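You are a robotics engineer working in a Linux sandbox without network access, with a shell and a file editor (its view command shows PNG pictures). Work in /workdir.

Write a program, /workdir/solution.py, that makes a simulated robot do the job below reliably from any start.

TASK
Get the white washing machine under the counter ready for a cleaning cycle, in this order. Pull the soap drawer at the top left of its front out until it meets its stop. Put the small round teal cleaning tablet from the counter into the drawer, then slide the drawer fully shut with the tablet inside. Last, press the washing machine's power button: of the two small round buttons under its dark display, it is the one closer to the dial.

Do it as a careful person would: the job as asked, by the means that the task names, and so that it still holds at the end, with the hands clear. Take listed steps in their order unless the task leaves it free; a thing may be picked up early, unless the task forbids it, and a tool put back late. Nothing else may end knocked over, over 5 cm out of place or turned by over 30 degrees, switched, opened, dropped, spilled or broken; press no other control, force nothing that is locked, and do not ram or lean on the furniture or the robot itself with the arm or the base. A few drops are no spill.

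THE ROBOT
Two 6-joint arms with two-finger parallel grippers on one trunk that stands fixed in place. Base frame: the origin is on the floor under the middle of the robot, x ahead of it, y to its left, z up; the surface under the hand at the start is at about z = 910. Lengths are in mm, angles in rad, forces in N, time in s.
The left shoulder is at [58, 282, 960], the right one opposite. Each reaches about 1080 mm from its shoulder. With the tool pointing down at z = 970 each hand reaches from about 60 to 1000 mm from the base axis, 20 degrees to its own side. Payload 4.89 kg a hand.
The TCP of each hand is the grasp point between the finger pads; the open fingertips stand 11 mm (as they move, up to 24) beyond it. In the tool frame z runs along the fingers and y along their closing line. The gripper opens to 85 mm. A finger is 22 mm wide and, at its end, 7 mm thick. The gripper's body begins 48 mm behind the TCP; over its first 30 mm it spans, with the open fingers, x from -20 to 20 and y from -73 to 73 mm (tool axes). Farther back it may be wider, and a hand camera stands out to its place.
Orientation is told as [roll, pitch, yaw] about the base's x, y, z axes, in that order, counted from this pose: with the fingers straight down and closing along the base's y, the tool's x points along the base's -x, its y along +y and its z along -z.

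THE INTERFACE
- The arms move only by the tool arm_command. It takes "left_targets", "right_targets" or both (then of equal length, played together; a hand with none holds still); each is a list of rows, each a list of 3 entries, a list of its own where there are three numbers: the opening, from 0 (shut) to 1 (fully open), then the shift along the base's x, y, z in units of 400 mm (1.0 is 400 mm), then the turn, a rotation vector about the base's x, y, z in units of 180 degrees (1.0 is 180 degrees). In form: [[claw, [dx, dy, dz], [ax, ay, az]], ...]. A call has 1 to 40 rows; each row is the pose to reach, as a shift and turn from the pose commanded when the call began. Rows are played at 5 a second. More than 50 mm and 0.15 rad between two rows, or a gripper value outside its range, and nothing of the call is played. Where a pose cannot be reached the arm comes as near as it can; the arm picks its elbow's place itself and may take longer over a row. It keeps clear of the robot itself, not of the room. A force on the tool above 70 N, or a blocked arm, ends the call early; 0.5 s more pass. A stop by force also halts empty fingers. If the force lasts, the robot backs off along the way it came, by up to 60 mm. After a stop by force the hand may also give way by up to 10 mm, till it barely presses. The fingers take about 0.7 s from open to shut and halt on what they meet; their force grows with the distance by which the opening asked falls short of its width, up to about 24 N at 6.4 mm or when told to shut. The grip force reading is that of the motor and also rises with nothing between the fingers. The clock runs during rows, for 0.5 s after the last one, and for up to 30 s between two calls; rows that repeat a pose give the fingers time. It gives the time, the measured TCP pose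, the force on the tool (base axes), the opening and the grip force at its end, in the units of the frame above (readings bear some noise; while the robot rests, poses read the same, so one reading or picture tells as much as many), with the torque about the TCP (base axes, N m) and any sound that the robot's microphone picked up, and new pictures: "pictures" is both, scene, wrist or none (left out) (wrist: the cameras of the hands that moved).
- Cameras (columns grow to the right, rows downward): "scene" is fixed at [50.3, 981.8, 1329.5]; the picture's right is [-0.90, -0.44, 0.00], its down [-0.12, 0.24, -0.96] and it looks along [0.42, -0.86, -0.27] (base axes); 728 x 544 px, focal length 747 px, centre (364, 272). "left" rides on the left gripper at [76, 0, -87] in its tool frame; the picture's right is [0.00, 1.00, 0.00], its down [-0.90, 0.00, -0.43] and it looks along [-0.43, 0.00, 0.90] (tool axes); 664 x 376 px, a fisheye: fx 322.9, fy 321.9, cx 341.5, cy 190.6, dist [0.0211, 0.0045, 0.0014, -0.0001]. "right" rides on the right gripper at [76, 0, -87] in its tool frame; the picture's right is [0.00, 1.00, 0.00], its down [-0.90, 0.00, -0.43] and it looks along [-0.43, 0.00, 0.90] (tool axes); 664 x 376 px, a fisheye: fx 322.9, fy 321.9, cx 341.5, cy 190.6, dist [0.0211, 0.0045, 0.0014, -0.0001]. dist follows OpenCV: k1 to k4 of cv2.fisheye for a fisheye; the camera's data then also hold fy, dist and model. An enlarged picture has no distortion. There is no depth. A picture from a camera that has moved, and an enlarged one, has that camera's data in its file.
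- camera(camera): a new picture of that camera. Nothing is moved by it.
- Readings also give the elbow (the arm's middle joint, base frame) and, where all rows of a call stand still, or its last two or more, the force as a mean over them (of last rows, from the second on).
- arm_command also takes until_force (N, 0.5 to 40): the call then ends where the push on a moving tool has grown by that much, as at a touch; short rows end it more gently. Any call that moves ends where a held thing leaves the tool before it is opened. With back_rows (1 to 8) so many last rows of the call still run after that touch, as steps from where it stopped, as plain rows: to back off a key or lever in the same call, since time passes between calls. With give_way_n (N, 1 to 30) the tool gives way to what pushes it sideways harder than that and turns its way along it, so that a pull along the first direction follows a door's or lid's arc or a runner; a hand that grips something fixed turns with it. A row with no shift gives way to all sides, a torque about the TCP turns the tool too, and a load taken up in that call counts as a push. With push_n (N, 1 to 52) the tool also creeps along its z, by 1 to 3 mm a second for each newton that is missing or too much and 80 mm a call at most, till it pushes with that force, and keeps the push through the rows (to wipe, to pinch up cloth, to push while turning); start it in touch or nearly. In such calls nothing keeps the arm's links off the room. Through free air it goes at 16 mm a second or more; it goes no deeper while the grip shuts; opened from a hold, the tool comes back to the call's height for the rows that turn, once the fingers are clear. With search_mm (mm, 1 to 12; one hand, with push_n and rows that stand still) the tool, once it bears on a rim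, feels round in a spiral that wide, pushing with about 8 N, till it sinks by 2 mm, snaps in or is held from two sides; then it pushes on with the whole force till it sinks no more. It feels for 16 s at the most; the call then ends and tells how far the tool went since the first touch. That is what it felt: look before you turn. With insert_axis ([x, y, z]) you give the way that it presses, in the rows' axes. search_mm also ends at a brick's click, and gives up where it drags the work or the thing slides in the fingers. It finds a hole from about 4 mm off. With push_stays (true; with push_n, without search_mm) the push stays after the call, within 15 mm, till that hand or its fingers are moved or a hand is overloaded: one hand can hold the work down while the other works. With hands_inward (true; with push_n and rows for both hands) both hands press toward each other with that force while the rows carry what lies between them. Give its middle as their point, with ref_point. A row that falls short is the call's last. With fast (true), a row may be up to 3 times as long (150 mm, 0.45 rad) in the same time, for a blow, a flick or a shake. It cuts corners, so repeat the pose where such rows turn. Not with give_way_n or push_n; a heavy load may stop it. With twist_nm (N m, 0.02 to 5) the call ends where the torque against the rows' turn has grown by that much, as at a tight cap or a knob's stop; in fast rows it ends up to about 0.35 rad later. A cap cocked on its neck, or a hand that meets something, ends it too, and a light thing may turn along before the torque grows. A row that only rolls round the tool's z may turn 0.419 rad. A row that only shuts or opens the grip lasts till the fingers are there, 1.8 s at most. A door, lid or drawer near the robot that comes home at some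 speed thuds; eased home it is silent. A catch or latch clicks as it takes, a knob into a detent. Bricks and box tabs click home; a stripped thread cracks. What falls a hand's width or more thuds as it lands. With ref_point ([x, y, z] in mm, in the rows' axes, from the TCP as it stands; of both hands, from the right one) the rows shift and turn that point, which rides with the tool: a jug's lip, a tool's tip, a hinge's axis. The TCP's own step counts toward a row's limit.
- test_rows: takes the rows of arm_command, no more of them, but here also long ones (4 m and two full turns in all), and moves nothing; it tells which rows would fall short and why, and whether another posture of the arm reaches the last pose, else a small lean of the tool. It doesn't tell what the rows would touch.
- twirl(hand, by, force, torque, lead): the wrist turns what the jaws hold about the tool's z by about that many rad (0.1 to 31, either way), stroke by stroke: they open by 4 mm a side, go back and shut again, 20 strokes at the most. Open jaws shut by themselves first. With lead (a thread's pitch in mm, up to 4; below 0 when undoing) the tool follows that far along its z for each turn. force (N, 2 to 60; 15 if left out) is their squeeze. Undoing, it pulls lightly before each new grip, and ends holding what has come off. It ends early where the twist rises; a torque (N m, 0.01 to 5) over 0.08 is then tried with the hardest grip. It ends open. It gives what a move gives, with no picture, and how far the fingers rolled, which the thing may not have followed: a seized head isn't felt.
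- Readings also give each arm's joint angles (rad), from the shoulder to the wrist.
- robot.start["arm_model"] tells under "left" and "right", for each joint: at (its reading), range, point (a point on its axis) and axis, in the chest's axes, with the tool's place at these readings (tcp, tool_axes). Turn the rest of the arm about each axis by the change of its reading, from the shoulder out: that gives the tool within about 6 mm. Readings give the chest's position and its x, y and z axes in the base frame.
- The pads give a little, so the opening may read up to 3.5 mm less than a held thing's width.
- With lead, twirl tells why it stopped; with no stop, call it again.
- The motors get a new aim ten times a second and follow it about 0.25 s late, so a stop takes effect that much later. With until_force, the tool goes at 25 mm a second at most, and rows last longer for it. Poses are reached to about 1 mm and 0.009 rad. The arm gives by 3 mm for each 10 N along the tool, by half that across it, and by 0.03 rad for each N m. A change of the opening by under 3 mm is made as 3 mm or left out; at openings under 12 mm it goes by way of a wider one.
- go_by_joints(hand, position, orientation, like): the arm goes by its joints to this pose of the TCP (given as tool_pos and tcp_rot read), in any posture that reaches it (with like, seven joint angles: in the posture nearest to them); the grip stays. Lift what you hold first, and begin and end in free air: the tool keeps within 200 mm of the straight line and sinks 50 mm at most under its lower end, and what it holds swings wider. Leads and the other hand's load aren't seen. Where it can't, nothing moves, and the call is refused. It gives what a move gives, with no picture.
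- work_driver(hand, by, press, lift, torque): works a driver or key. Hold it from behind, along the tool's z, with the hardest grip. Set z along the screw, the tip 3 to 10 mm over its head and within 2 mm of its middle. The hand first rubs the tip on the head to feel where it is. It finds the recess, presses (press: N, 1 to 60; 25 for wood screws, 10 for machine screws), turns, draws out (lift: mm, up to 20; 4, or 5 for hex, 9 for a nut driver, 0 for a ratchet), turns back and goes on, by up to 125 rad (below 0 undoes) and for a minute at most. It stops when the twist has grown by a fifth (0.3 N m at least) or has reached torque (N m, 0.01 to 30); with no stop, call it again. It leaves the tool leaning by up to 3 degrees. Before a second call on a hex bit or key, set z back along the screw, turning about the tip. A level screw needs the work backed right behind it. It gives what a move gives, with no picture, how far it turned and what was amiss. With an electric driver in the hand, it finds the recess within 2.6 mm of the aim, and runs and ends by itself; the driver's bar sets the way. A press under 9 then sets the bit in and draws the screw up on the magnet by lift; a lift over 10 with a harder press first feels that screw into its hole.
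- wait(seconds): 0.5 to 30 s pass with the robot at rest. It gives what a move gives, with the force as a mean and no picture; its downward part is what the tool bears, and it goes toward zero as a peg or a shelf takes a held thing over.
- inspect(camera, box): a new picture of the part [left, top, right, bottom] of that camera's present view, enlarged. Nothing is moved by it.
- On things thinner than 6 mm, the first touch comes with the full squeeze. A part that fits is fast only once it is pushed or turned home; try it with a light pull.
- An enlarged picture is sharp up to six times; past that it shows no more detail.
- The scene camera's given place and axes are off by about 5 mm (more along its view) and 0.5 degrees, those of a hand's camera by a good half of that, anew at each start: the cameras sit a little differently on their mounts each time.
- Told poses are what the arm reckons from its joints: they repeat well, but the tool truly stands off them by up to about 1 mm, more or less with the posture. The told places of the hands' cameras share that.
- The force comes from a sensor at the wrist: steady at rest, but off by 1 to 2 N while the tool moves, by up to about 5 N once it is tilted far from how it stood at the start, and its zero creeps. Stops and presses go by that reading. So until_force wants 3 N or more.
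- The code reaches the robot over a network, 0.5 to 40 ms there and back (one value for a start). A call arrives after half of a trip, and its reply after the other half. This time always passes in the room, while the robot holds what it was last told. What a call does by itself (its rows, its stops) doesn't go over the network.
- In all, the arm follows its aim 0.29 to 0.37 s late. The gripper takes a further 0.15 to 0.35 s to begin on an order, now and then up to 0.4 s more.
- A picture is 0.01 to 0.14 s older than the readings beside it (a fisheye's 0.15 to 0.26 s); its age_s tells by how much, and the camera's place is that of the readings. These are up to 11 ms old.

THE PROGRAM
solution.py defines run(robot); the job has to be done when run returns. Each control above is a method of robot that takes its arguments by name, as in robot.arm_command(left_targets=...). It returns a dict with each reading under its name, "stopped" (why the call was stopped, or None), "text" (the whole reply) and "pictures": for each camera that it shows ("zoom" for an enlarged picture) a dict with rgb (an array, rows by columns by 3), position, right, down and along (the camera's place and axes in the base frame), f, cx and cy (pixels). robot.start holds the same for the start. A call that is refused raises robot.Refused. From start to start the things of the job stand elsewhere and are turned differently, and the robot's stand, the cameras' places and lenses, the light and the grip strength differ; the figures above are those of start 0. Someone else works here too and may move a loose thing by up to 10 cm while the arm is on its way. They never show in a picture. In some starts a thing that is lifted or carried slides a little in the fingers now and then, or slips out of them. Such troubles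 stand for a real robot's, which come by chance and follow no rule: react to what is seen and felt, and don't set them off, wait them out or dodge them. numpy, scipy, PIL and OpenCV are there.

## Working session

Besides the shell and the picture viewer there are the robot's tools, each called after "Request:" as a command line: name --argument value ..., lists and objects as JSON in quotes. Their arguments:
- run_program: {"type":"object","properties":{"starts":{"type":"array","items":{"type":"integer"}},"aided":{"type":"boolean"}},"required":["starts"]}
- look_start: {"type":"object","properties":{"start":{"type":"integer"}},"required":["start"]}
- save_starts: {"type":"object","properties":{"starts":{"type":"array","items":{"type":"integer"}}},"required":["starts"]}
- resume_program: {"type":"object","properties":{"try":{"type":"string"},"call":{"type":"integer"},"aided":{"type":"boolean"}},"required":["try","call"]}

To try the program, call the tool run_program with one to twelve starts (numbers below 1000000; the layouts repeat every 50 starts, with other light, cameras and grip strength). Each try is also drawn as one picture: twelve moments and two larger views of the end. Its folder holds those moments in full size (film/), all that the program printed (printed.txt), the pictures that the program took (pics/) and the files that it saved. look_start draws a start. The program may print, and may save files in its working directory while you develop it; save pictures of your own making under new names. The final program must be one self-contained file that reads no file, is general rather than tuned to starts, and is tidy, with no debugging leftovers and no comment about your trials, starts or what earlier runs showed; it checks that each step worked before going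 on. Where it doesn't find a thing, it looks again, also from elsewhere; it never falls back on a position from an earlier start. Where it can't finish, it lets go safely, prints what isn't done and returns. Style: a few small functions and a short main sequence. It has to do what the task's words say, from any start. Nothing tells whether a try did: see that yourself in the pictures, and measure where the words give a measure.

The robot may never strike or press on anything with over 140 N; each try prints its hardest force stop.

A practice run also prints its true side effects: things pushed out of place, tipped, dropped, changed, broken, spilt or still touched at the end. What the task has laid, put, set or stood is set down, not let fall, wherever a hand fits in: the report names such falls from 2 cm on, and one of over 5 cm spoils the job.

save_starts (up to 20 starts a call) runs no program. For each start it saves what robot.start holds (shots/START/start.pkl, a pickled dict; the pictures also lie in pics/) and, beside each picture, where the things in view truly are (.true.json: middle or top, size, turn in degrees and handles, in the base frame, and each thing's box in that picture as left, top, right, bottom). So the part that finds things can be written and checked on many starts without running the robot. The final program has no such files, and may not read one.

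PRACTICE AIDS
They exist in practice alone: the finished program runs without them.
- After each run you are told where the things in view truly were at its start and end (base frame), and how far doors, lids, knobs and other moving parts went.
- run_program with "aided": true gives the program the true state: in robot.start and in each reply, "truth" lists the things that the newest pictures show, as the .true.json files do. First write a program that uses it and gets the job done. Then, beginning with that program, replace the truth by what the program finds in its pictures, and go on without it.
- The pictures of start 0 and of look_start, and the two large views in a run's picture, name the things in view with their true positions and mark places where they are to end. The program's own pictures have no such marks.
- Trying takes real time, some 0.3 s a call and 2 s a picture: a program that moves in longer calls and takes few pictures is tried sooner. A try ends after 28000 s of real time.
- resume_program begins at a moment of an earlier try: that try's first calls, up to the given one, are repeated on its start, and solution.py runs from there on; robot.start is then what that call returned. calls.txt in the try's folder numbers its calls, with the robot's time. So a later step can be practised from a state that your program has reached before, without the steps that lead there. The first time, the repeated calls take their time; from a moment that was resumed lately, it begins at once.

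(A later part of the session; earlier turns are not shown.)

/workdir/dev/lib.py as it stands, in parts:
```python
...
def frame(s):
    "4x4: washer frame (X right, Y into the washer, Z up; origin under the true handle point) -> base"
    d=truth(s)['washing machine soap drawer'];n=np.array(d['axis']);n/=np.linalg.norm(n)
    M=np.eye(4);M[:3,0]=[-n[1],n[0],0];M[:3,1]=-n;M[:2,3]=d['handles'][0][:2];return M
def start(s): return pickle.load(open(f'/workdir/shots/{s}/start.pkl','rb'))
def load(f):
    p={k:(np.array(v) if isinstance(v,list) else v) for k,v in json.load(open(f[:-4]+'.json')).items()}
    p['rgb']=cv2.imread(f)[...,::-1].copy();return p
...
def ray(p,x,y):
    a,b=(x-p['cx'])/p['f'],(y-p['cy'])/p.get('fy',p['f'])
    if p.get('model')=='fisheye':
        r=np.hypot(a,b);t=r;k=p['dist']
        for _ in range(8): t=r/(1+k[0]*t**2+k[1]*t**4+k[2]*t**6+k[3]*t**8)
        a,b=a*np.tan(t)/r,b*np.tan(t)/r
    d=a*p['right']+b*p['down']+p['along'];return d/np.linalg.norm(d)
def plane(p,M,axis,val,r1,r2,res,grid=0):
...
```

View /workdir/dev/m1.png

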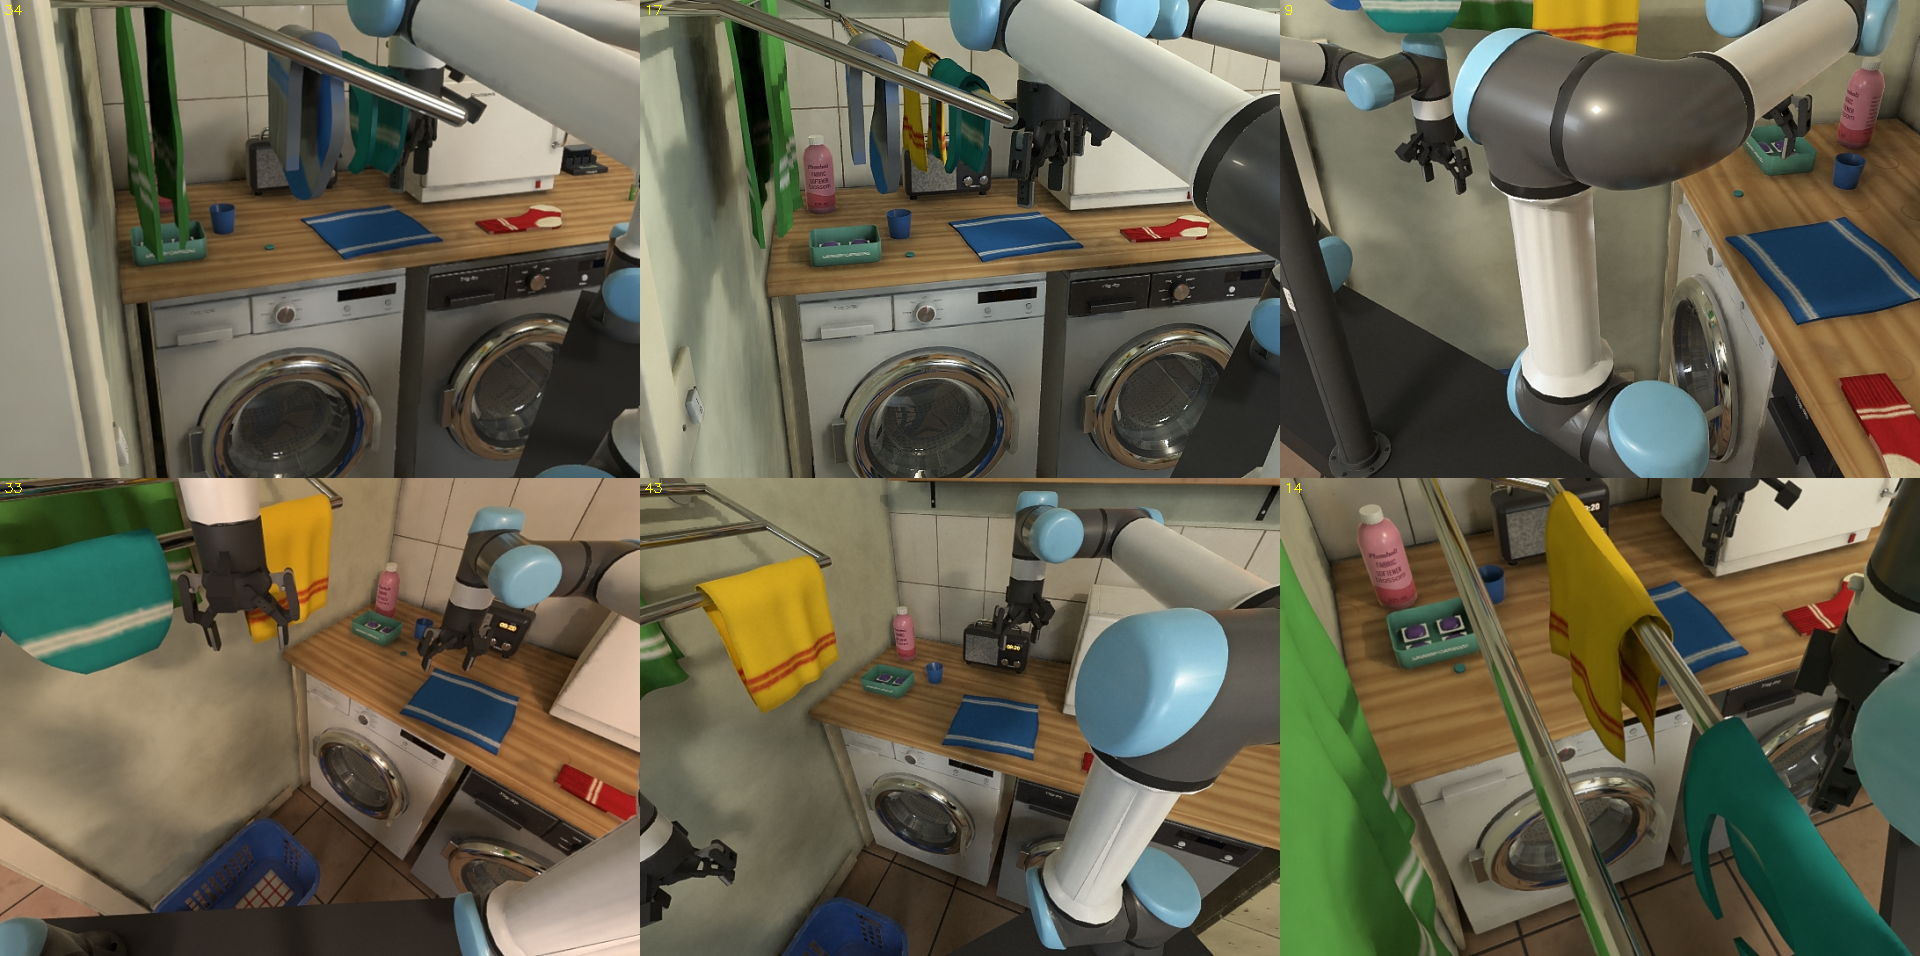

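```bash
cd /workdir; cat > dev/meas.py <<'E'
import sys;sys.path.insert(0,'/workdir/dev')
from lib import *
def hit(s,x,y,axis,val):
    p=start(s)['pictures']['scene'];Mi=np.linalg.inv(frame(s));o=Mi[:3,:3]@p['position']+Mi[:3,3];d=Mi[:3,:3]@ray(p,x,y)
    return np.round(o+d*(val-o[axis])/d[axis])
k=728/640
print('rail end',hit(34,462*k,120*k,2,1398),hit(17,(1012-640)*k,120*k,2,1398),hit(43,(828-640)*k,(562-478)*k,2,1398))
print('wall/counter corner',hit(43,(810-640)*k,(713-478)*k,2,910),'back',hit(43,(890-640)*k,(632-478)*k,2,910))
print('shelf back',hit(43,(1000-640)*k,(488-478)*k,1,570),'tiles top',hit(43,(1000-640)*k,(512-478)*k,1,570))
print('warmer top',hit(5,405,52,1,570),hit(5,484,52,1,235),hit(5,655,54,1,235), 'bottle',hit(5,87,125,1,440),hit(5,90,245,2,910))
E
python3 dev/meas.py
cat > dev/arm.py <<'E'
import numpy as np,sys
sys.path.insert(0,'/workdir/dev')
from lib import *
from scipy.spatial.transform import Rotation as Rot
UP=np.array([0,0,1.])
def unit(v): v=np.asarray(v,float);return v/np.linalg.norm(v)
def axes(z,x):
    z=unit(z);x=np.asarray(x,float);x=unit(x-z*(x@z));return np.stack([x,np.cross(z,x),z],1)
def ik(hand,p,R,flip=1):
    "base frame. returns q(6), key points"
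    s=1 if hand=='right' else -1
    b=np.array([60,-420*s,960.]);W=p-242.2*R[:,2];v=W-b;rr=np.hypot(*v[:2])
    if rr<140: return None
    phi=np.arctan2(v[1],v[0])-s*np.arcsin(134/rr)
    e=np.array([np.cos(phi),np.sin(phi),0]);l=np.cross(UP,e)
    w=np.cross(R[:,2],l);sn=np.linalg.norm(w);w=w/sn*flip
    C=W-100*w;r,h=(C-b)@e,(C-b)[2];D=np.hypot(r,h)
    c=(D*D-425**2-392**2)/(2*425*392)
    if abs(c)>1: return None
    q3=np.arccos(c);q2=np.arctan2(r,h)-np.arctan2(392*np.sin(q3),425+392*c)
    th=np.arctan2(w@e,w[2]);q4=(q2+q3+np.pi/2-th+1.3)%(2*np.pi)-1.3
    q5=flip*np.arctan2(sn,s*R[:,2]@l)
    q6=s*np.arctan2(np.cross(-w,R[:,0])@R[:,2],-w@R[:,0])
    E=b+425*(np.sin(q2)*e+np.cos(q2)*UP)
    return np.array([s*phi,q2,q3,q4,q5,q6]),dict(b=b,E=E,C=C,W=W,l=l*s,w=w,D=D,p=p,R=R)
def seg(a,b,r,n): return np.c_[np.linspace(a,b,n),np.full(n,r)]
def spheres(k,opening=30):
    b,E,C,W,l,p,R=k['b'],k['E'],k['C'],k['W'],k['l'],k['p'],k['R']
    t=lambda x,y,z:p+R@[x,y,z]
    o=opening/2
    return dict(upper=seg(b+138*l,E+138*l,55,8),elbow=seg(E+160*l,E,60,4),fore=seg(E+7*l,C-127*l,44,10),
      w1=seg(C-140*l,C,44,4),w2=seg(C-15*k['w'],W,44,4),w3=seg(W-15*R[:,2],t(0,0,-110),42,5),
      body=np.r_[seg(t(0,-48,-70),t(0,48,-70),24,4),seg(t(0,-48,-60),t(0,-o-14,-22),17,3),seg(t(0,48,-60),t(0,o+14,-22),17,3)],
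      cam=seg(t(84,0,-103),t(50,0,-110),27,2))
BOX=dict(wall=([-400,-900,0],[-160,600,2500]),counter=([-160,-35,870],[2500,570,910]),front=([-160,10,0],[2500,570,870]),
  door=([-30,-35,240],[410,30,672]),dryer=([630,-35,240],[1100,30,672]),back=([-160,570,0],[2500,700,2500]),warmer=([610,225,910],[1060,570,1310]),
  radio=([200,435,910],[460,535,1102]),bottle=([-100,390,910],[0,500,1150]),shelf=([-160,320,1560],[2500,570,1700]),
  rail=([140,-745,1388],[163,-100,1418]),rack=([-160,-745,1430],[110,-100,1560]),duster=([120,-365,1218],[175,-160,1400]),bib=([128,-640,1305],[172,-460,1400]),towel=([-112,-625,1212],[-65,-295,1500]),sock=([12,-775,1320],[48,-630,1470]))
LO=np.array([v[0] for v in BOX.values()],float);HI=np.array([v[1] for v in BOX.values()],float);NM=list(BOX)
def clear(k,M,opening=30,extra=None,skip=()):
    Mi=np.linalg.inv(M);best=(1e9,)
    lo,hi,nm=LO,HI,NM
    if extra is not None: lo=np.r_[LO,[extra[0]]];hi=np.r_[HI,[extra[1]]];nm=NM+['extra']
    for name,S in spheres(k,opening).items():
        if name in skip: continue
        P=S[:,:3]@Mi[:3,:3].T+Mi[:3,3]
        d=np.linalg.norm(np.maximum(np.maximum(lo-P[:,None],P[:,None]-hi),0),axis=-1)-S[:,3:]
        i,j=np.unravel_index(d.argmin(),d.shape)
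        if d[i,j]<best[0]: best=(round(d[i,j]),name,nm[j])
    return best
def stands():
    S={}
    for s in range(50):
        M=frame(s);S.setdefault(tuple(np.round(np.linalg.inv(M)[:2,3]/10).astype(int)*10),[]).append(s)
    return S
def pose(M,p,R): return M[:3,:3]@np.asarray(p,float)+M[:3,3],M[:3,:3]@R
if __name__=='__main__':
    for s in (0,4,40):
        st=start(s)
        for h in('left','right'):
            R=Rot.from_euler('xyz',st[h+'_tcp_rot']).as_matrix()@np.diag([-1,1,-1.])
            q,k=ik(h,np.array(st[h+'_tool_pos']),R);print(s,h,q.round(3),st[h+'_joint angles'],clear(k,frame(s),85))
    print({tuple(map(int,k)):v for k,v in stands().items()})
E
python3 dev/arm.py
```

```text
rail end [ 145. -796. 1398.] [ 150. -772. 1398.] [ 174. -130. 1398.]
wall/counter corner [-138.  -28.  910.] back [-229.  635.  910.]
shelf back [ 296.  570. 1485.] tiles top [ 301.  570. 1422.]
warmer top [ 643.  570. 1261.] [ 628.  235. 1247.] [1035.  235. 1251.] bottle [ -37.  440. 1123.] [-48. 460. 910.]
0 left [ 0.012 -0.321  2.303  1.982  1.569  0.012] [0.012, -0.321, 0.0, 2.304, 1.983, 1.569, 0.012] (50, 'w3', 'bib')
0 right [-0.251  0.123  1.442  1.567  1.57  -0.251] [-0.251, 0.124, 0.0, 1.442, 1.566, 1.569, -0.251] (100, 'w1', 'warmer')
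4 left [ 0.559 -0.002  1.207  1.204  1.571  0.559] [0.559, -0.002, 0.0, 1.208, 1.206, 1.571, 0.559] (29, 'w1', 'rack')
4 right [-0.181 -0.062  1.632  1.57   1.571 -0.181] [-0.182, -0.063, 0.0, 1.632, 1.571, 1.571, -0.182] (209, 'body', 'warmer')
40 left [0.718 0.147 1.26  1.405 1.572 0.718] [0.717, 0.147, 0.0, 1.26, 1.407, 1.573, 0.717] (172, 'w2', 'rail')
40 right [-0.522 -0.153  1.774  1.621  1.571 -0.524] [-0.524, -0.154, 0.0, 1.775, 1.621, 1.571, -0.524] (44, 'w2', 'duster')
{(560, -620): [0, 1, 2, 3, 6, 7, 8, 9, 10, 12, 13, 15, 16, 18, 19, 23, 25, 26, 28, 31, 32, 33, 35, 36, 41, 42, 43, 44, 45, 46, 47, 49], (610, -670): [4, 5, 11, 14, 22, 27, 29, 37], (610, -720): [17], (660, -670): [20, 38], (660, -620): [21, 39, 48], (610, -620): [24, 34], (660, -720): [30], (760, -820): [40]}
```

```bash
cd /workdir; sed -i 's/shelf=(\[-160,320,1560\]/shelf=([-160,340,1440]/; s/rail=(\[140,-745,1388\]/rail=([140,-805,1388]/; s/rack=(\[-160,-745,1430\],\[110,-100,1560\])/rack=([-160,-805,1440],[50,-100,1560]),bar1=([40,-805,1390],[163,-775,1460]),bar2=([40,-135,1390],[163,-105,1460])/; s/\[1060,570,1310\]/[1060,570,1265]/' dev/arm.py
cat > dev/s1.py <<'E'
from arm import *
import itertools
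for st,ss in stands().items():
    M=frame(ss[0]);print(tuple(map(int,st)))
    for hand,flip in itertools.product(('left','right'),(1,-1)):
        res=[]
        for a,pit,cs,X in itertools.product(range(0,46,5),(0,5,10),(1,-1),(0,40)):
            A,P=np.radians([a,pit]);z=np.array([-np.sin(A)*np.cos(P),np.cos(A)*np.cos(P),-np.sin(P)])
            R=axes(z,cs*np.cross(z,UP));worst=(1e9,);D=0;qs=[]
            for out in(0,50,100,150,200,235):
                r=ik(hand,*pose(M,[X,-5-out,752],R),flip)
                if r is None: break
                worst=min(worst,clear(r[1],M,40));D=max(D,r[1]['D']);qs.append(r[0])
            else:
                qs=np.array(qs)
                if np.abs(np.sin(qs[:,4])).min()>0.3 and D<808: res.append((min(worst[0],60)-pit,worst,a,pit,cs,X,round(D),qs[0,3:].round(1).tolist(),qs[-1,3:].round(1).tolist()))
        res.sort(key=lambda r:-r[0])
        if res: print('  ',hand,flip,len([r for r in res if r[1][0]>10]),res[0][1:])
E
cd dev; python3 s1.py
```

```text
(560, -620)
   left 1 102 ((20, 'body', 'front'), 0, 0, 1, 40, 711, [4.1, 1.1, 1.6], [4.7, 0.8, 1.6])
   left -1 18 ((15, 'body', 'front'), 40, 0, -1, 0, 685, [0.8, -2.0, 1.6], [1.3, -1.8, 1.6])
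   right 1 20 ((11, 'w1', 'door'), 25, 0, 1, 0, 784, [3.9, 2.4, -1.6], [3.8, 2.8, -1.6])
   right -1 4 ((14, 'w1', 'counter'), 25, 0, 1, 40, 691, [0.8, -2.4, 1.6], [0.7, -2.8, 1.6])
(610, -670)
   left 1 102 ((20, 'body', 'front'), 0, 0, 1, 40, 770, [3.9, 1.1, 1.6], [4.5, 0.8, 1.6])
   left -1 68 ((20, 'body', 'front'), 0, 0, 1, 40, 714, [0.7, -1.1, -1.6], [1.2, -0.8, -1.6])
   right 1 24 ((19, 'body', 'front'), 20, 0, 1, 40, 803, [3.8, 2.5, -1.6], [3.7, 2.8, -1.6])
   right -1 10 ((19, 'body', 'front'), 20, 0, 1, 0, 789, [0.4, -2.5, 1.6], [0.4, -2.8, 1.6])
(610, -720)
   left 1 60 ((20, 'body', 'front'), 10, 0, 1, 40, 806, [3.7, 1.3, 1.6], [4.5, 1.1, 1.6])
   left -1 97 ((20, 'body', 'front'), 0, 0, 1, 40, 761, [0.5, -1.1, -1.6], [1.1, -0.9, -1.6])
   right 1 26 ((19, 'body', 'front'), 20, 0, 1, 40, 806, [3.7, 2.4, -1.6], [3.8, 2.7, -1.6])
   right -1 22 ((19, 'body', 'front'), 15, 0, 1, 40, 771, [0.5, -2.5, 1.6], [0.5, -2.8, 1.6])
(660, -670)
   left 1 103 ((20, 'body', 'front'), 0, 0, 1, 40, 786, [3.8, 1.0, 1.6], [4.5, 0.7, 1.6])
   left -1 88 ((20, 'body', 'front'), 0, 0, 1, 40, 731, [0.6, -1.0, -1.6], [1.1, -0.7, -1.6])
   right 1 6 ((13, 'body', 'front'), 20, 10, 1, 40, 805, [3.4, 2.5, -1.3], [3.3, 2.8, -1.1])
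   right -1 4 ((19, 'body', 'front'), 20, 0, 1, 40, 800, [0.4, -2.5, 1.6], [0.4, -2.8, 1.6])
(660, -620)
   left 1 106 ((20, 'body', 'front'), 0, 0, 1, 40, 743, [4.0, 1.0, 1.6], [4.6, 0.7, 1.6])
   left -1 43 ((20, 'body', 'front'), 0, 0, 1, 40, 685, [0.8, -1.0, -1.6], [1.2, -0.7, -1.6])
   right 1 4 ((13, 'body', 'front'), 20, 10, 1, 40, 797, [3.4, 2.5, -1.3], [3.2, 2.8, -1.0])
   right -1 2 ((13, 'w1', 'counter'), 25, 0, 1, 40, 789, [0.5, -2.5, 1.6], [0.4, -2.8, 1.6])
(610, -620)
   left 1 104 ((20, 'body', 'front'), 0, 0, 1, 40, 725, [4.1, 1.0, 1.6], [4.7, 0.7, 1.6])
   left -1 36 ((19, 'elbow', 'bib'), 5, 0, 1, 0, 673, [0.8, -1.1, -1.6], [1.3, -0.8, -1.6])
   right 1 14 ((10, 'w1', 'door'), 25, 0, 1, 40, 794, [3.9, 2.4, -1.6], [3.8, 2.8, -1.6])
   right -1 4 ((13, 'w1', 'counter'), 25, 0, 1, 0, 779, [0.5, -2.5, 1.6], [0.5, -2.8, 1.6])
(660, -720)
   left 1 38 ((17, 'body', 'front'), 5, 5, 1, 40, 807, [3.6, 1.1, 1.5], [4.3, 0.9, 1.5])
   left -1 97 ((20, 'body', 'front'), 0, 0, 1, 40, 777, [0.5, -1.0, -1.6], [1.0, -0.8, -1.6])
   right 1 4 ((10, 'w1', 'door'), 30, 5, 1, 40, 802, [3.6, 2.2, -1.5], [3.7, 2.5, -1.4])
   right -1 4 ((19, 'body', 'front'), 20, 0, 1, 40, 802, [0.3, -2.4, 1.6], [0.4, -2.7, 1.6])
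(760, -820)
   right 1 60 ((19, 'body', 'front'), 15, 0, 1, 0, 714, [4.1, 2.4, -1.6], [4.2, 2.8, -1.6])
   right -1 46 ((19, 'body', 'front'), 15, 0, 1, 0, 653, [0.8, -2.4, 1.6], [0.9, -2.8, 1.6])
```

```bash
cd /workdir; cat > dev/meas.py <<'E'
import sys;sys.path.insert(0,'/workdir/dev')
from lib import *
p=load('runs/005_start38/pics/004_zoom.png');k=664/600
for x,y in((1290,785),(1647,785),(1668,700),(1445,645)):
    d=ray(p,(x-1200)*k,(y-600)*k);print(np.round(p['position']+d*(797-p['position'][2])/d[2]))
E
python3 dev/meas.py
cat > dev/core.py <<'E'
import cv2
import numpy as np
from scipy.spatial.transform import Rotation

# Lengths are in mm. The work is laid out in the washer's frame: x to the right along its front,
# y into it, z up, with the origin on the floor under the front of the drawer's handle.
X, Y, Z = np.eye(3)
TOP, UNDERSIDE, EDGE, WALL = 910., 870., -35., -160.    # the counter, and the wall it ends at
FURNITURE = np.array([                                  # boxes that the arms keep off
    [[-400, -900, 0], [WALL, 600, 2500]],               # side wall
    [[WALL, 570, 0], [2500, 700, 2500]],                # back wall
    [[WALL, EDGE, UNDERSIDE], [2500, 570, TOP]],        # counter
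    [[WALL, 15, 0], [2500, 570, UNDERSIDE]],            # the machines
    [[-30, -35, 240], [1100, 30, 672]],                 # their doors
    [[610, 225, TOP], [1060, 570, 1265]],               # towel warmer
    [[200, 435, TOP], [460, 535, 1102]],                # radio
    [[-100, 390, TOP], [0, 500, 1135]],                 # softener
    [[WALL, 340, 1440], [2500, 570, 1700]],             # shelf
    [[WALL, -805, 1388], [163, -100, 1440]],            # airer
    [[WALL, -805, 1440], [70, -100, 1560]],
    [[120, -365, 1218], [175, -160, 1400]],             # the laundry on it
    [[0, -640, 1305], [172, -460, 1400]],
    [[0, -775, 1320], [50, -630, 1400]],
    [[-112, -625, 1212], [-65, -295, 1400]]], float)
PLATFORM = np.array([[[-300, -560, 740], [180, 560, 800]]], float)      # in the base frame
JOINT_LOW = np.array([-2.9, -1.5, 0.25, 0.3, 0.35, -2.9])
JOINT_HIGH = np.array([2.9, 1.9, 2.7, 4.65, 2.8, 2.9])


class Trouble(Exception):
    """A step that could not be finished."""


def unit(v):
    return np.asarray(v, float) / np.linalg.norm(v)


def pose(position, along=Z, side=X):
    """A 4x4 pose whose z is `along` and whose x is as near to `side` as it can be."""
    z = unit(along)
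    y = unit(np.cross(z, side))
    return np.vstack([np.column_stack([np.cross(y, z), y, z, position]), [0, 0, 0, 1]])


def shifted(tool, by):
    return np.vstack([np.column_stack([tool[:3, :3], tool[:3, 3] + by]), tool[3]])


def carried(matrix, points):
    return np.asarray(points, float) @ matrix[:3, :3].T + matrix[:3, 3]


def line(start, end, step=40., turn=0.12):
    """The poses of a straight move, without its first."""
    way = end[:3, 3] - start[:3, 3]
    spin = Rotation.from_matrix(end[:3, :3] @ start[:3, :3].T).as_rotvec()
    count = int(max(np.linalg.norm(way) / step, np.linalg.norm(spin) / turn)) + 1
    parts = np.arange(1, count + 1)[:, None] / count
    poses = np.tile(start, (count, 1, 1))
    poses[:, :3, :3] = Rotation.from_rotvec(parts * spin).as_matrix() @ start[:3, :3]
    poses[:, :3, 3] += parts * way
    return poses


def box_gap(centres, radii, boxes):
    """The least gap between any of the balls and any of the boxes, for each posture."""
    points = centres[..., None, :]
    outside = np.maximum(np.maximum(boxes[:, 0] - points, points - boxes[:, 1]), 0)
    return (np.linalg.norm(outside, axis=-1).min(-1, initial=1e3) - radii).min(-1)


def ball_gap(centres, radii, others, other_radii):
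    apart = np.linalg.norm(centres[:, :, None] - others[:, None], axis=-1)
    return (apart - radii[:, None] - other_radii).min((1, 2))


class Arm:
    """One arm: its geometry, its readings and its moves, with poses in the washer's frame."""

    def __init__(self, cell, name):
        self.cell, self.name = cell, name
        self.sign = 1 if name == "right" else -1
        self.shoulder = np.array(cell.state["chest position"]) + [60, -420 * self.sign, 0]
        self.opening = 85.

    def reading(self, what):
        return np.array(self.cell.state[f"{self.name}_{what}"], float)

    @property
    def joints(self):
        return np.delete(self.reading("joint angles"), 2)

    @property
    def tool(self):
        axes = Rotation.from_euler("xyz", self.reading("tcp_rot")).apply([-Z, -X])
        return np.linalg.inv(self.cell.frame) @ pose(self.reading("tool_pos"), *axes)

    @property
    def force(self):
        return self.reading("force") @ self.cell.frame[:3, :3]

    def solve(self, tools):
        """The joint angles for tool poses; NaN where a pose is out of comfortable reach."""
        tools = self.cell.frame @ np.reshape(tools, (-1, 4, 4))
        x, z, s = tools[:, :3, 0], tools[:, :3, 2], self.sign
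        wrist = tools[:, :3, 3] - 242.2 * z - self.shoulder
        with np.errstate(invalid="ignore"):
            heading = np.arctan2(wrist[:, 1], wrist[:, 0]) - s * np.arcsin(134 / np.hypot(*wrist.T[:2]))
            ahead = np.outer(np.cos(heading), X) + np.outer(np.sin(heading), Y)
            left = np.cross(Z, ahead)
            link = np.cross(z, left)
            lean = np.arctan2(np.linalg.norm(link, axis=1), s * (z * left).sum(1))
            link /= np.sin(lean)[:, None]
            out, up = ((wrist - 100 * link) * ahead).sum(1), (wrist - 100 * link)[:, 2]
            elbow = np.arccos((out ** 2 + up ** 2 - 425 ** 2 - 392 ** 2) / (2 * 425 * 392))
            lift = np.arctan2(out, up) - np.arctan2(392 * np.sin(elbow), 425 + 392 * np.cos(elbow))
            bend = (lift + elbow + np.pi / 2 - np.arctan2((link * ahead).sum(1), link[:, 2])) % (2 * np.pi)
            roll = s * np.arctan2((np.cross(x, link) * z).sum(1), -(link * x).sum(1))
        joints = np.column_stack([s * heading, lift, elbow, bend, lean, roll])
        joints[~((joints > JOINT_LOW) & (joints < JOINT_HIGH)).all(1)] = np.nan
        return joints

    def body(self, joints):
        """For rows of joint angles: the tool poses, and balls that cover the arm (centres, radii)."""
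        heading, lift, elbow, bend, lean, roll = np.atleast_2d(joints).T[..., None]
        ahead = np.cos(heading) * X + self.sign * np.sin(heading) * Y
        inward = self.sign * np.cross(Z, ahead)

        def raised(angle):
            return np.sin(angle) * ahead + np.cos(angle) * Z

        knee = self.shoulder + 425 * raised(lift)
        cuff = knee + 392 * raised(lift + elbow) + 134 * inward
        link = raised(lift + elbow - bend + np.pi / 2)
        z = np.sin(lean) * raised(lift + elbow - bend + np.pi) + np.cos(lean) * inward
        x = -np.cos(roll) * link - self.sign * np.sin(roll) * np.cross(z, link)
        y, wrist = np.cross(z, x), cuff + 100 * link
        tcp = wrist + 242.2 * z
        rods = [(self.shoulder + 138 * inward, knee + 138 * inward, 56, 6), (knee + 160 * inward, knee, 60, 3),
                (knee, cuff - 134 * inward, 45, 8), (cuff - 140 * inward, cuff, 45, 3),
                (cuff - 15 * link, wrist, 45, 3), (wrist - 15 * z, tcp - 110 * z, 43, 4),
                (tcp - 65 * z - 48 * y, tcp - 65 * z + 48 * y, 25, 3), (tcp - 25 * z, tcp, 20, 2),
                (tcp + 84 * x - 103 * z, tcp + 50 * x - 110 * z, 27, 2)]
        centres = np.concatenate([np.linspace(a, b, n, axis=1) for a, b, _, n in rods], 1)
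        tools = np.tile(np.eye(4), (len(tcp), 1, 1))
        tools[:, :3] = np.stack([x, y, z, tcp], -1)
        return tools, centres, np.concatenate([[r] * n for _, _, r, n in rods])

    def clearance(self, joints, hand=True):
        """How far each posture keeps from the room and the robot (without the hand, if so asked)."""
        _, centres, radii = self.body(joints)
        _, others, other_radii = self.other.body(self.other.joints)
        arm, fist = slice(None if hand else -7), slice(-7, None)
        room = carried(np.linalg.inv(self.cell.frame), centres[:, arm])
        gaps = [box_gap(room, radii[arm], np.vstack([FURNITURE, *self.cell.obstacles.values()])),
                box_gap(centres[:, 3:], radii[3:], PLATFORM), ball_gap(centres, radii, others, other_radii),
                ball_gap(centres[:, fist], radii[fist], centres[:, :18], radii[:18]) + 15]
        return np.nan_to_num(np.min(gaps, 0), nan=-1e3)

    def route(self, goal, margin=30.):
        """Joint angles along a short way to `goal` that keeps clear of everything."""
        ends = np.array([self.joints, self.solve(goal)[0]])
        if self.clearance(ends[1])[0] < 3:
            raise Trouble(f"the {self.name} arm has no room to get there")
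        spare = self.clearance(ends) - 3

        def filled(corners):
            return np.vstack([np.linspace(a, b, int(np.abs(b - a) @ [16, 16, 12, 8, 8, 6]) + 2)[1:]
                              for a, b in zip(corners, corners[1:])])

        def clear(way):
            wanted = (spare + 60 * np.linalg.norm(way[:, None] - ends, axis=-1)).min(1).clip(None, margin)
            return all((self.clearance(way[k::4]) >= wanted[k::4]).all() for k in range(4))

        random = np.random.default_rng(0)
        for spread in np.linspace(0, 0.7, 1500):
            parts = np.sort(random.random((random.integers(1, 3), 1)), 0)
            vias = ends[0] + parts * (ends[1] - ends[0]) + random.normal(0, spread, (len(parts), 6))
            way = filled([ends[0], *vias.clip(JOINT_LOW, JOINT_HIGH), ends[1]])
            if clear(way):
                return way
        if margin < 20:
            raise Trouble(f"the {self.name} arm finds no clear way")
        return self.route(goal, margin / 2)

    def play(self, poses, **options):
        """Runs through the poses; returns why the robot stopped early, if it did."""
        axes = self.cell.frame[:3, :3]
        for first in range(0, len(poses), 40):
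            now = self.tool
            rows = [[self.opening / 85, (axes @ (p[:3, 3] - now[:3, 3]) / 400).tolist(),
                     (axes @ Rotation.from_matrix(p[:3, :3] @ now[:3, :3].T).as_rotvec() / np.pi).tolist()]
                    for p in poses[first:first + 40]]
            reply = self.cell.call("arm_command", **{f"{self.name}_targets": rows}, **options)
            if reply["stopped"]:
                return reply["stopped"]
        return None

    def move(self, goal, step=40., **options):
        """A straight move."""
        return self.play(line(self.tool, goal, step), **options)

    def travel(self, goal):
        """A move through free air, round whatever is in the way."""
        marks = np.linalg.inv(self.cell.frame) @ self.body(self.route(goal))[0]
        poses = [self.tool]
        for mark, after in zip(marks, [*marks[1:], goal]):
            if len(line(poses[-1], after, 44, 0.135)) > 1:
                poses.extend(line(poses[-1], mark, 44, 0.135))
        stopped = self.play([*poses[1:], *line(poses[-1], goal)])
        if stopped or np.linalg.norm(self.tool[:3, 3] - goal[:3, 3]) > 10:
            raise Trouble(f"the {self.name} arm did not get through: {stopped or 'it fell short'}")

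    def grip(self, opening):
        """Opens or shuts the fingers; returns how far apart they then stand."""
        self.opening = opening
        self.play([self.tool] * 3)
        return float(self.reading("opening"))


class Cell:
    """The robot, its newest readings, and where the washer stands."""

    def __init__(self, robot):
        self.robot, self.state = robot, dict(robot.start)
        self.frame, self.obstacles = np.eye(4), {}
        self.left, self.right = Arm(self, "left"), Arm(self, "right")
        self.left.other, self.right.other = self.right, self.left

    def call(self, control, **arguments):
        reply = getattr(self.robot, control)(**arguments)
        self.state.update(reply)
        return reply


def level_tool(position, slant, dip):
    """A pose facing the washer, slanted to the left and dipped (degrees), with one finger over the other."""
    slant, dip = np.radians([slant, dip])
    along = np.cos(dip) * (np.cos(slant) * Y - np.sin(slant) * X) - np.sin(dip) * Z
    return pose(position, along, X)
E
cat > dev/fake.py <<'E'
import sys;sys.path.insert(0,'/workdir/dev')
from lib import start,frame,truth
import numpy as np
class Fake:
    def __init__(s,n): s.start=start(n)
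def teleport(arm,T):
    from scipy.spatial.transform import Rotation
    q=arm.solve(T)[0];B=arm.cell.frame@T;st=arm.cell.state
    st[arm.name+'_joint angles']=np.insert(q,2,0);st[arm.name+'_tool_pos']=B[:3,3]
    st[arm.name+'_tcp_rot']=Rotation.from_matrix(B[:3,:3]@np.diag([-1,1,-1.])).as_euler('xyz')
E
cat > dev/t1.py <<'E'
from core import *;from fake import *;import time
for s in range(50):
    c=Cell(Fake(s));c.frame=frame(s)
    a=c.left if s!=40 else c.right
    if s<2:
        for b in(c.left,c.right): print(np.abs(np.linalg.inv(c.frame)@b.body(b.joints)[0][0]-b.tool).max().round(2),(b.solve(b.tool)[0]-b.joints).round(3))
    g=pose([150,-230,900],[0,1,-.45],-Z) if s!=40 else pose([220,-230,900],[-.5,1,-.6],-Z)
    g=level_tool([30,-200,800],15 if s!=40 else 25,15)
    t=time.time()
    try:
        w=a.route(g);print(s,len(w),a.clearance(w)[[0,-1]].round(),a.clearance(w).min().round(),round(time.time()-t,1),end=' | ')
    except Trouble as e: print(s,e,a.solve(g),end=' | ')
E
cd dev; python3 t1.py
```

```text
[ 166. -490.  797.]
[165. 552. 797.]
[  2. 528. 797.]
[-77.   3. 797.]
0.24 [ 0.     0.001 -0.001 -0.    -0.     0.   ]
0.68 [ 0.001 -0.001 -0.001  0.001  0.001  0.001]
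0 the left arm finds no clear way [[0.21464909 1.0923087  1.93326051 4.3221831  1.27270349 1.41913675]] | 0.26 [-0.    -0.001 -0.    -0.001 -0.    -0.   ]
0.99 [ 0.002 -0.    -0.002 -0.    -0.     0.002]
1 the left arm finds no clear way [[0.21469647 1.09228249 1.9335072  4.32240752 1.2727491  1.41915016]] | 2 the left arm finds no clear way [[0.21474386 1.09200631 1.93387818 4.32250626 1.27279472 1.41916359]] | 3 the left arm finds no clear way [[0.21491375 1.09229889 1.93336505 4.32229984 1.27295826 1.4192117 ]] | 4 88 [21. 78.] 21.0 3.7 | 5 88 [19. 77.] 19.0 3.7 | 6 the left arm finds no clear way [[0.21508353 1.09234157 1.93297619 4.32196776 1.27312171 1.41925979]] | 7 the left arm finds no clear way [[0.21517847 1.09253907 1.93334512 4.32254207 1.2732131  1.41928667]] | 8 the left arm finds no clear way [[0.21469647 1.09228249 1.9335072  4.32240752 1.2727491  1.41915016]] | 9 the left arm finds no clear way [[0.21464909 1.0923087  1.93326051 4.3221831  1.27270349 1.41913675]] | 10 the left arm finds no clear way [[0.21486633 1.09207519 1.93324267 4.32194981 1.27291262 1.41919827]] | 11 123 [14. 78.] 14.0 3.9 | 12 the left arm finds no clear way [[0.21486633 1.09207519 1.93324267 4.32194981 1.27291262 1.41919827]] | 13 the left arm finds no clear way [[0.21469647 1.0920325  1.93363151 4.32228184 1.2727491  1.41915016]] | 14 88 [21. 77.] 21.0 3.7 | 15 the left arm finds no clear way [[0.21474386 1.09175629 1.93400244 4.3223805  1.27279472 1.41916359]] | 16 the left arm finds no clear way [[0.21491375 1.09204892 1.93348936 4.32217418 1.27295826 1.4192117 ]] | 17 119 [ 9. 97.] 9.0 3.8 | 18 the left arm finds no clear way [[0.21469647 1.0920325  1.93363151 4.32228184 1.2727491  1.41915016]] | 19 the left arm finds no clear way [[0.21517847 1.0922891  1.93346949 4.32241647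 1.2732131  1.41928667]] | 20 87 [ 19. 102.] 17.0 3.7 | 21 the left arm finds no clear way [[0.04497656 1.10478161 1.83206669 4.21447288 1.10977441 1.3680644 ]] | 22 the left arm finds no clear way [[0.18563954 1.12215067 1.74804132 4.16426041 1.24478739 1.41084647]] | 23 the left arm finds no clear way [[0.21486633 1.09232513 1.93311837 4.32207545 1.27291262 1.41919827]] | 24 the left arm finds no clear way [[0.12449932 1.0966037  1.89164017 4.27604221 1.18602425 1.39283495]] | 25 the left arm finds no clear way [[0.21491375 1.09204892 1.93348936 4.32217418 1.27295826 1.4192117 ]] | 26 the left arm finds no clear way [[0.21464909 1.09205875 1.93338481 4.32205744 1.27270349 1.41913675]] | 27 88 [21. 78.] 21.0 3.7 | 28 the left arm finds no clear way [[0.2150361  1.09236788 1.93272948 4.32174342 1.27307604 1.41924635]] | 29 the left arm finds no clear way [[0.18567536 1.12255184 1.74808256 4.16470612 1.24482185 1.4108568 ]] | 30 81 [ 15. 108.] 15.0 0.7 | 31 the left arm finds no clear way [[0.21500864 1.09249659 1.9337339  4.32287427 1.27304961 1.41923858]] | 32 the left arm finds no clear way [[0.21474386 1.09200631 1.93387818 4.32250626 1.27279472 1.41916359]] | 33 the left arm finds no clear way [[0.21517847 1.09178913 1.93371806 4.32216507 1.2732131  1.41928667]] | 34 the left arm finds no clear way [[0.12423313 1.09641257 1.89135481 4.2755356  1.18576865 1.39275475]] | 35 the left arm finds no clear way [[0.21474386 1.09200631 1.93387818 4.32250626 1.27279472 1.41916359]] | 36 the left arm finds no clear way [[0.21491375 1.09179894 1.93361361 4.32204845 1.27295826 1.4192117 ]] | 37 123 [15. 77.] 15.0 3.4 | 38 86 [ 13. 102.] 13.0 0.9 | 39 87 [ 8. 81.] 8.0 3.4 | 40 127 [48. 16.] 16.0 2.3 | 41 the left arm finds no clear way [[0.2153482  1.09208181 1.93320491 4.3219587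  1.27337649 1.41933473]] | 42 the left arm finds no clear way [[0.21486633 1.09257506 1.93299402 4.32220103 1.27291262 1.41919827]] | 43 the left arm finds no clear way [[0.21469647 1.09178251 1.93375577 4.32215611 1.2727491  1.41915016]] | 44 the left arm finds no clear way [[0.21513099 1.09206536 1.93334716 4.32206646 1.27316739 1.41927322]] | 45 the left arm finds no clear way [[0.21486633 1.09207519 1.93324267 4.32194981 1.27291262 1.41919827]] | 46 the left arm finds no clear way [[0.21469647 1.09178251 1.93375577 4.32215611 1.2727491  1.41915016]] | 47 the left arm finds no clear way [[0.21447915 1.0920161  1.93377361 4.32238946 1.2725399  1.41908861]] | 48 the left arm finds no clear way [[0.04519965 1.10541906 1.83216909 4.21524474 1.10998798 1.36813638]] | 49 the left arm finds no clear way [[0.21491375 1.09229889 1.93336505 4.32229984 1.27295826 1.4192117 ]] | 
```

```bash
cd /workdir/dev; python3 - <<'E'
import re
s=open('core.py').read()
s=s.replace("return pose(position, along, X)\n","return pose(position, along, np.cross(Z, along))\n").replace("[180, 560, 800]","[170, 560, 800]")
s=s.replace("JOINT_HIGH = np.array([2.9, 1.9, 2.7, 4.65, 2.8, 2.9])","JOINT_HIGH = np.array([2.9, 1.9, 2.7, 4.65, 2.88, 2.9])")
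open('core.py','w').write(s)
E
cat > t2.py <<'E'
from core import *;from fake import *;import time,itertools
from arm import stands
for st,ss in stands().items():
  for s in ([0,8] if len(ss)>20 else ss[:1]):
    c=Cell(Fake(s));c.frame=frame(s);a=c.right
    for outs in((0,30,60,90),(0,50,100,150,200,225),(70,140,200,235)):
        res=[]
        for sl,dip,x in itertools.product(range(10,50,2),(0,4,8),(25,42)):
            T=[level_tool([x,-5-o,752],sl,dip) for o in outs];q=a.solve(T)
            res.append((round(a.clearance(q).min()),sl,dip,x,q[:,2].min().round(2).item(),q[:,4].max().round(2).item()))
        res.sort(reverse=True)
        print(tuple(map(int,st)),s,outs[0],outs[-1],len([r for r in res if r[0]>5]),res[0],[r for r in res if r[2]==0][0])
E
python3 t2.py
cat > meas.py <<'E'
import sys;sys.path.insert(0,'/workdir/dev')
from lib import *;from mont import mont
ims=[plane(start(9)['pictures']['scene'],frame(9),0,190,(-150,100),(400,950),.8,50),plane(start(35)['pictures']['scene'],frame(35),0,190,(-150,100),(400,950),.8,50),plane(start(28)['pictures']['scene'],frame(28),0,190,(-150,100),(400,950),.8,50),plane(start(17)['pictures']['scene'],frame(17),1,15,(-150,500),(300,950),1,50)]
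H=max(i.shape[0] for i in ims)
cv2.imwrite('m1.png',np.hstack([cv2.copyMakeBorder(i,0,H-i.shape[0],0,0,0) for i in ims]))
E
python3 meas.py
```

```text
(560, -620) 0 0 90 0 (0, 34, 8, 42, 1.22, 2.34) (0, 30, 0, 42, 1.03, 2.44)
(560, -620) 0 0 225 0 (0, 34, 8, 42, 1.21, 2.55) (0, 30, 0, 42, 0.96, 2.65)
(560, -620) 0 70 235 92 (63, 34, 8, 42, 1.2, 2.57) (55, 36, 0, 42, 1.06, 2.54)
(560, -620) 8 0 90 0 (0, 34, 8, 42, 1.22, 2.34) (0, 30, 0, 42, 1.03, 2.44)
(560, -620) 8 0 225 0 (0, 34, 8, 42, 1.21, 2.55) (0, 30, 0, 42, 0.96, 2.65)
(560, -620) 8 70 235 92 (63, 34, 8, 42, 1.2, 2.57) (55, 36, 0, 42, 1.06, 2.54)
(610, -670) 4 0 90 0 (0, 34, 8, 42, 0.96, 2.29) (0, 32, 0, 42, 0.77, 2.34)
(610, -670) 4 0 225 0 (0, 34, 8, 42, 0.96, 2.48) (0, 32, 0, 42, 0.77, 2.54)
(610, -670) 4 70 235 100 (66, 32, 8, 42, 0.98, 2.53) (61, 34, 0, 42, 0.82, 2.51)
(610, -720) 17 0 90 0 (0, 36, 8, 42, 0.93, 2.17) (0, 32, 0, 42, 0.7, 2.27)
(610, -720) 17 0 225 0 (0, 36, 8, 42, 0.93, 2.37) (0, 32, 0, 42, 0.7, 2.47)
(610, -720) 17 70 235 108 (69, 34, 8, 42, 0.98, 2.42) (66, 32, 0, 42, 0.79, 2.48)
(660, -670) 20 0 90 0 (0, 34, 8, 42, 0.68, 2.31) (0, 30, 0, 42, 0.26, 2.4)
(660, -670) 20 0 225 0 (0, 34, 8, 42, 0.68, 2.48) (0, 30, 0, 42, 0.26, 2.58)
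(660, -670) 20 70 235 68 (66, 32, 8, 42, 0.7, 2.54) (56, 36, 0, 42, 0.53, 2.47)
(660, -620) 21 0 90 0 (0, 32, 8, 42, 0.69, 2.41) (0, 30, 0, 42, 0.35, 2.47)
(660, -620) 21 0 225 0 (0, 32, 8, 42, 0.67, 2.59) (-4, 32, 0, 42, 0.28, 2.61)
(660, -620) 21 70 235 63 (61, 34, 8, 42, 0.7, 2.56) (49, 38, 0, 42, 0.52, 2.5)
(610, -620) 24 0 90 0 (0, 32, 8, 42, 0.98, 2.4) (0, 30, 0, 42, 0.77, 2.46)
(610, -620) 24 0 225 0 (0, 32, 8, 42, 0.96, 2.59) (0, 30, 0, 42, 0.68, 2.65)
(610, -620) 24 70 235 88 (62, 34, 8, 42, 0.98, 2.57) (54, 36, 0, 42, 0.81, 2.54)
(660, -720) 30 0 90 0 (0, 36, 8, 42, 0.64, 2.2) (-2, 34, 0, 42, 0.32, 2.25)
(660, -720) 30 0 225 0 (0, 36, 8, 42, 0.64, 2.38) (-2, 34, 0, 42, 0.32, 2.43)
(660, -720) 30 70 235 68 (69, 32, 8, 42, 0.67, 2.47) (63, 34, 0, 42, 0.47, 2.44)
(760, -820) 40 0 90 0 (0, 44, 8, 42, 1.57, 1.84) (0, 38, 0, 42, 1.44, 1.99)
(760, -820) 40 0 225 0 (0, 44, 8, 42, 1.57, 2.09) (0, 38, 0, 42, 1.44, 2.25)
(760, -820) 40 70 235 120 (69, 38, 8, 42, 1.61, 2.26) (69, 34, 0, 42, 1.48, 2.36)
```

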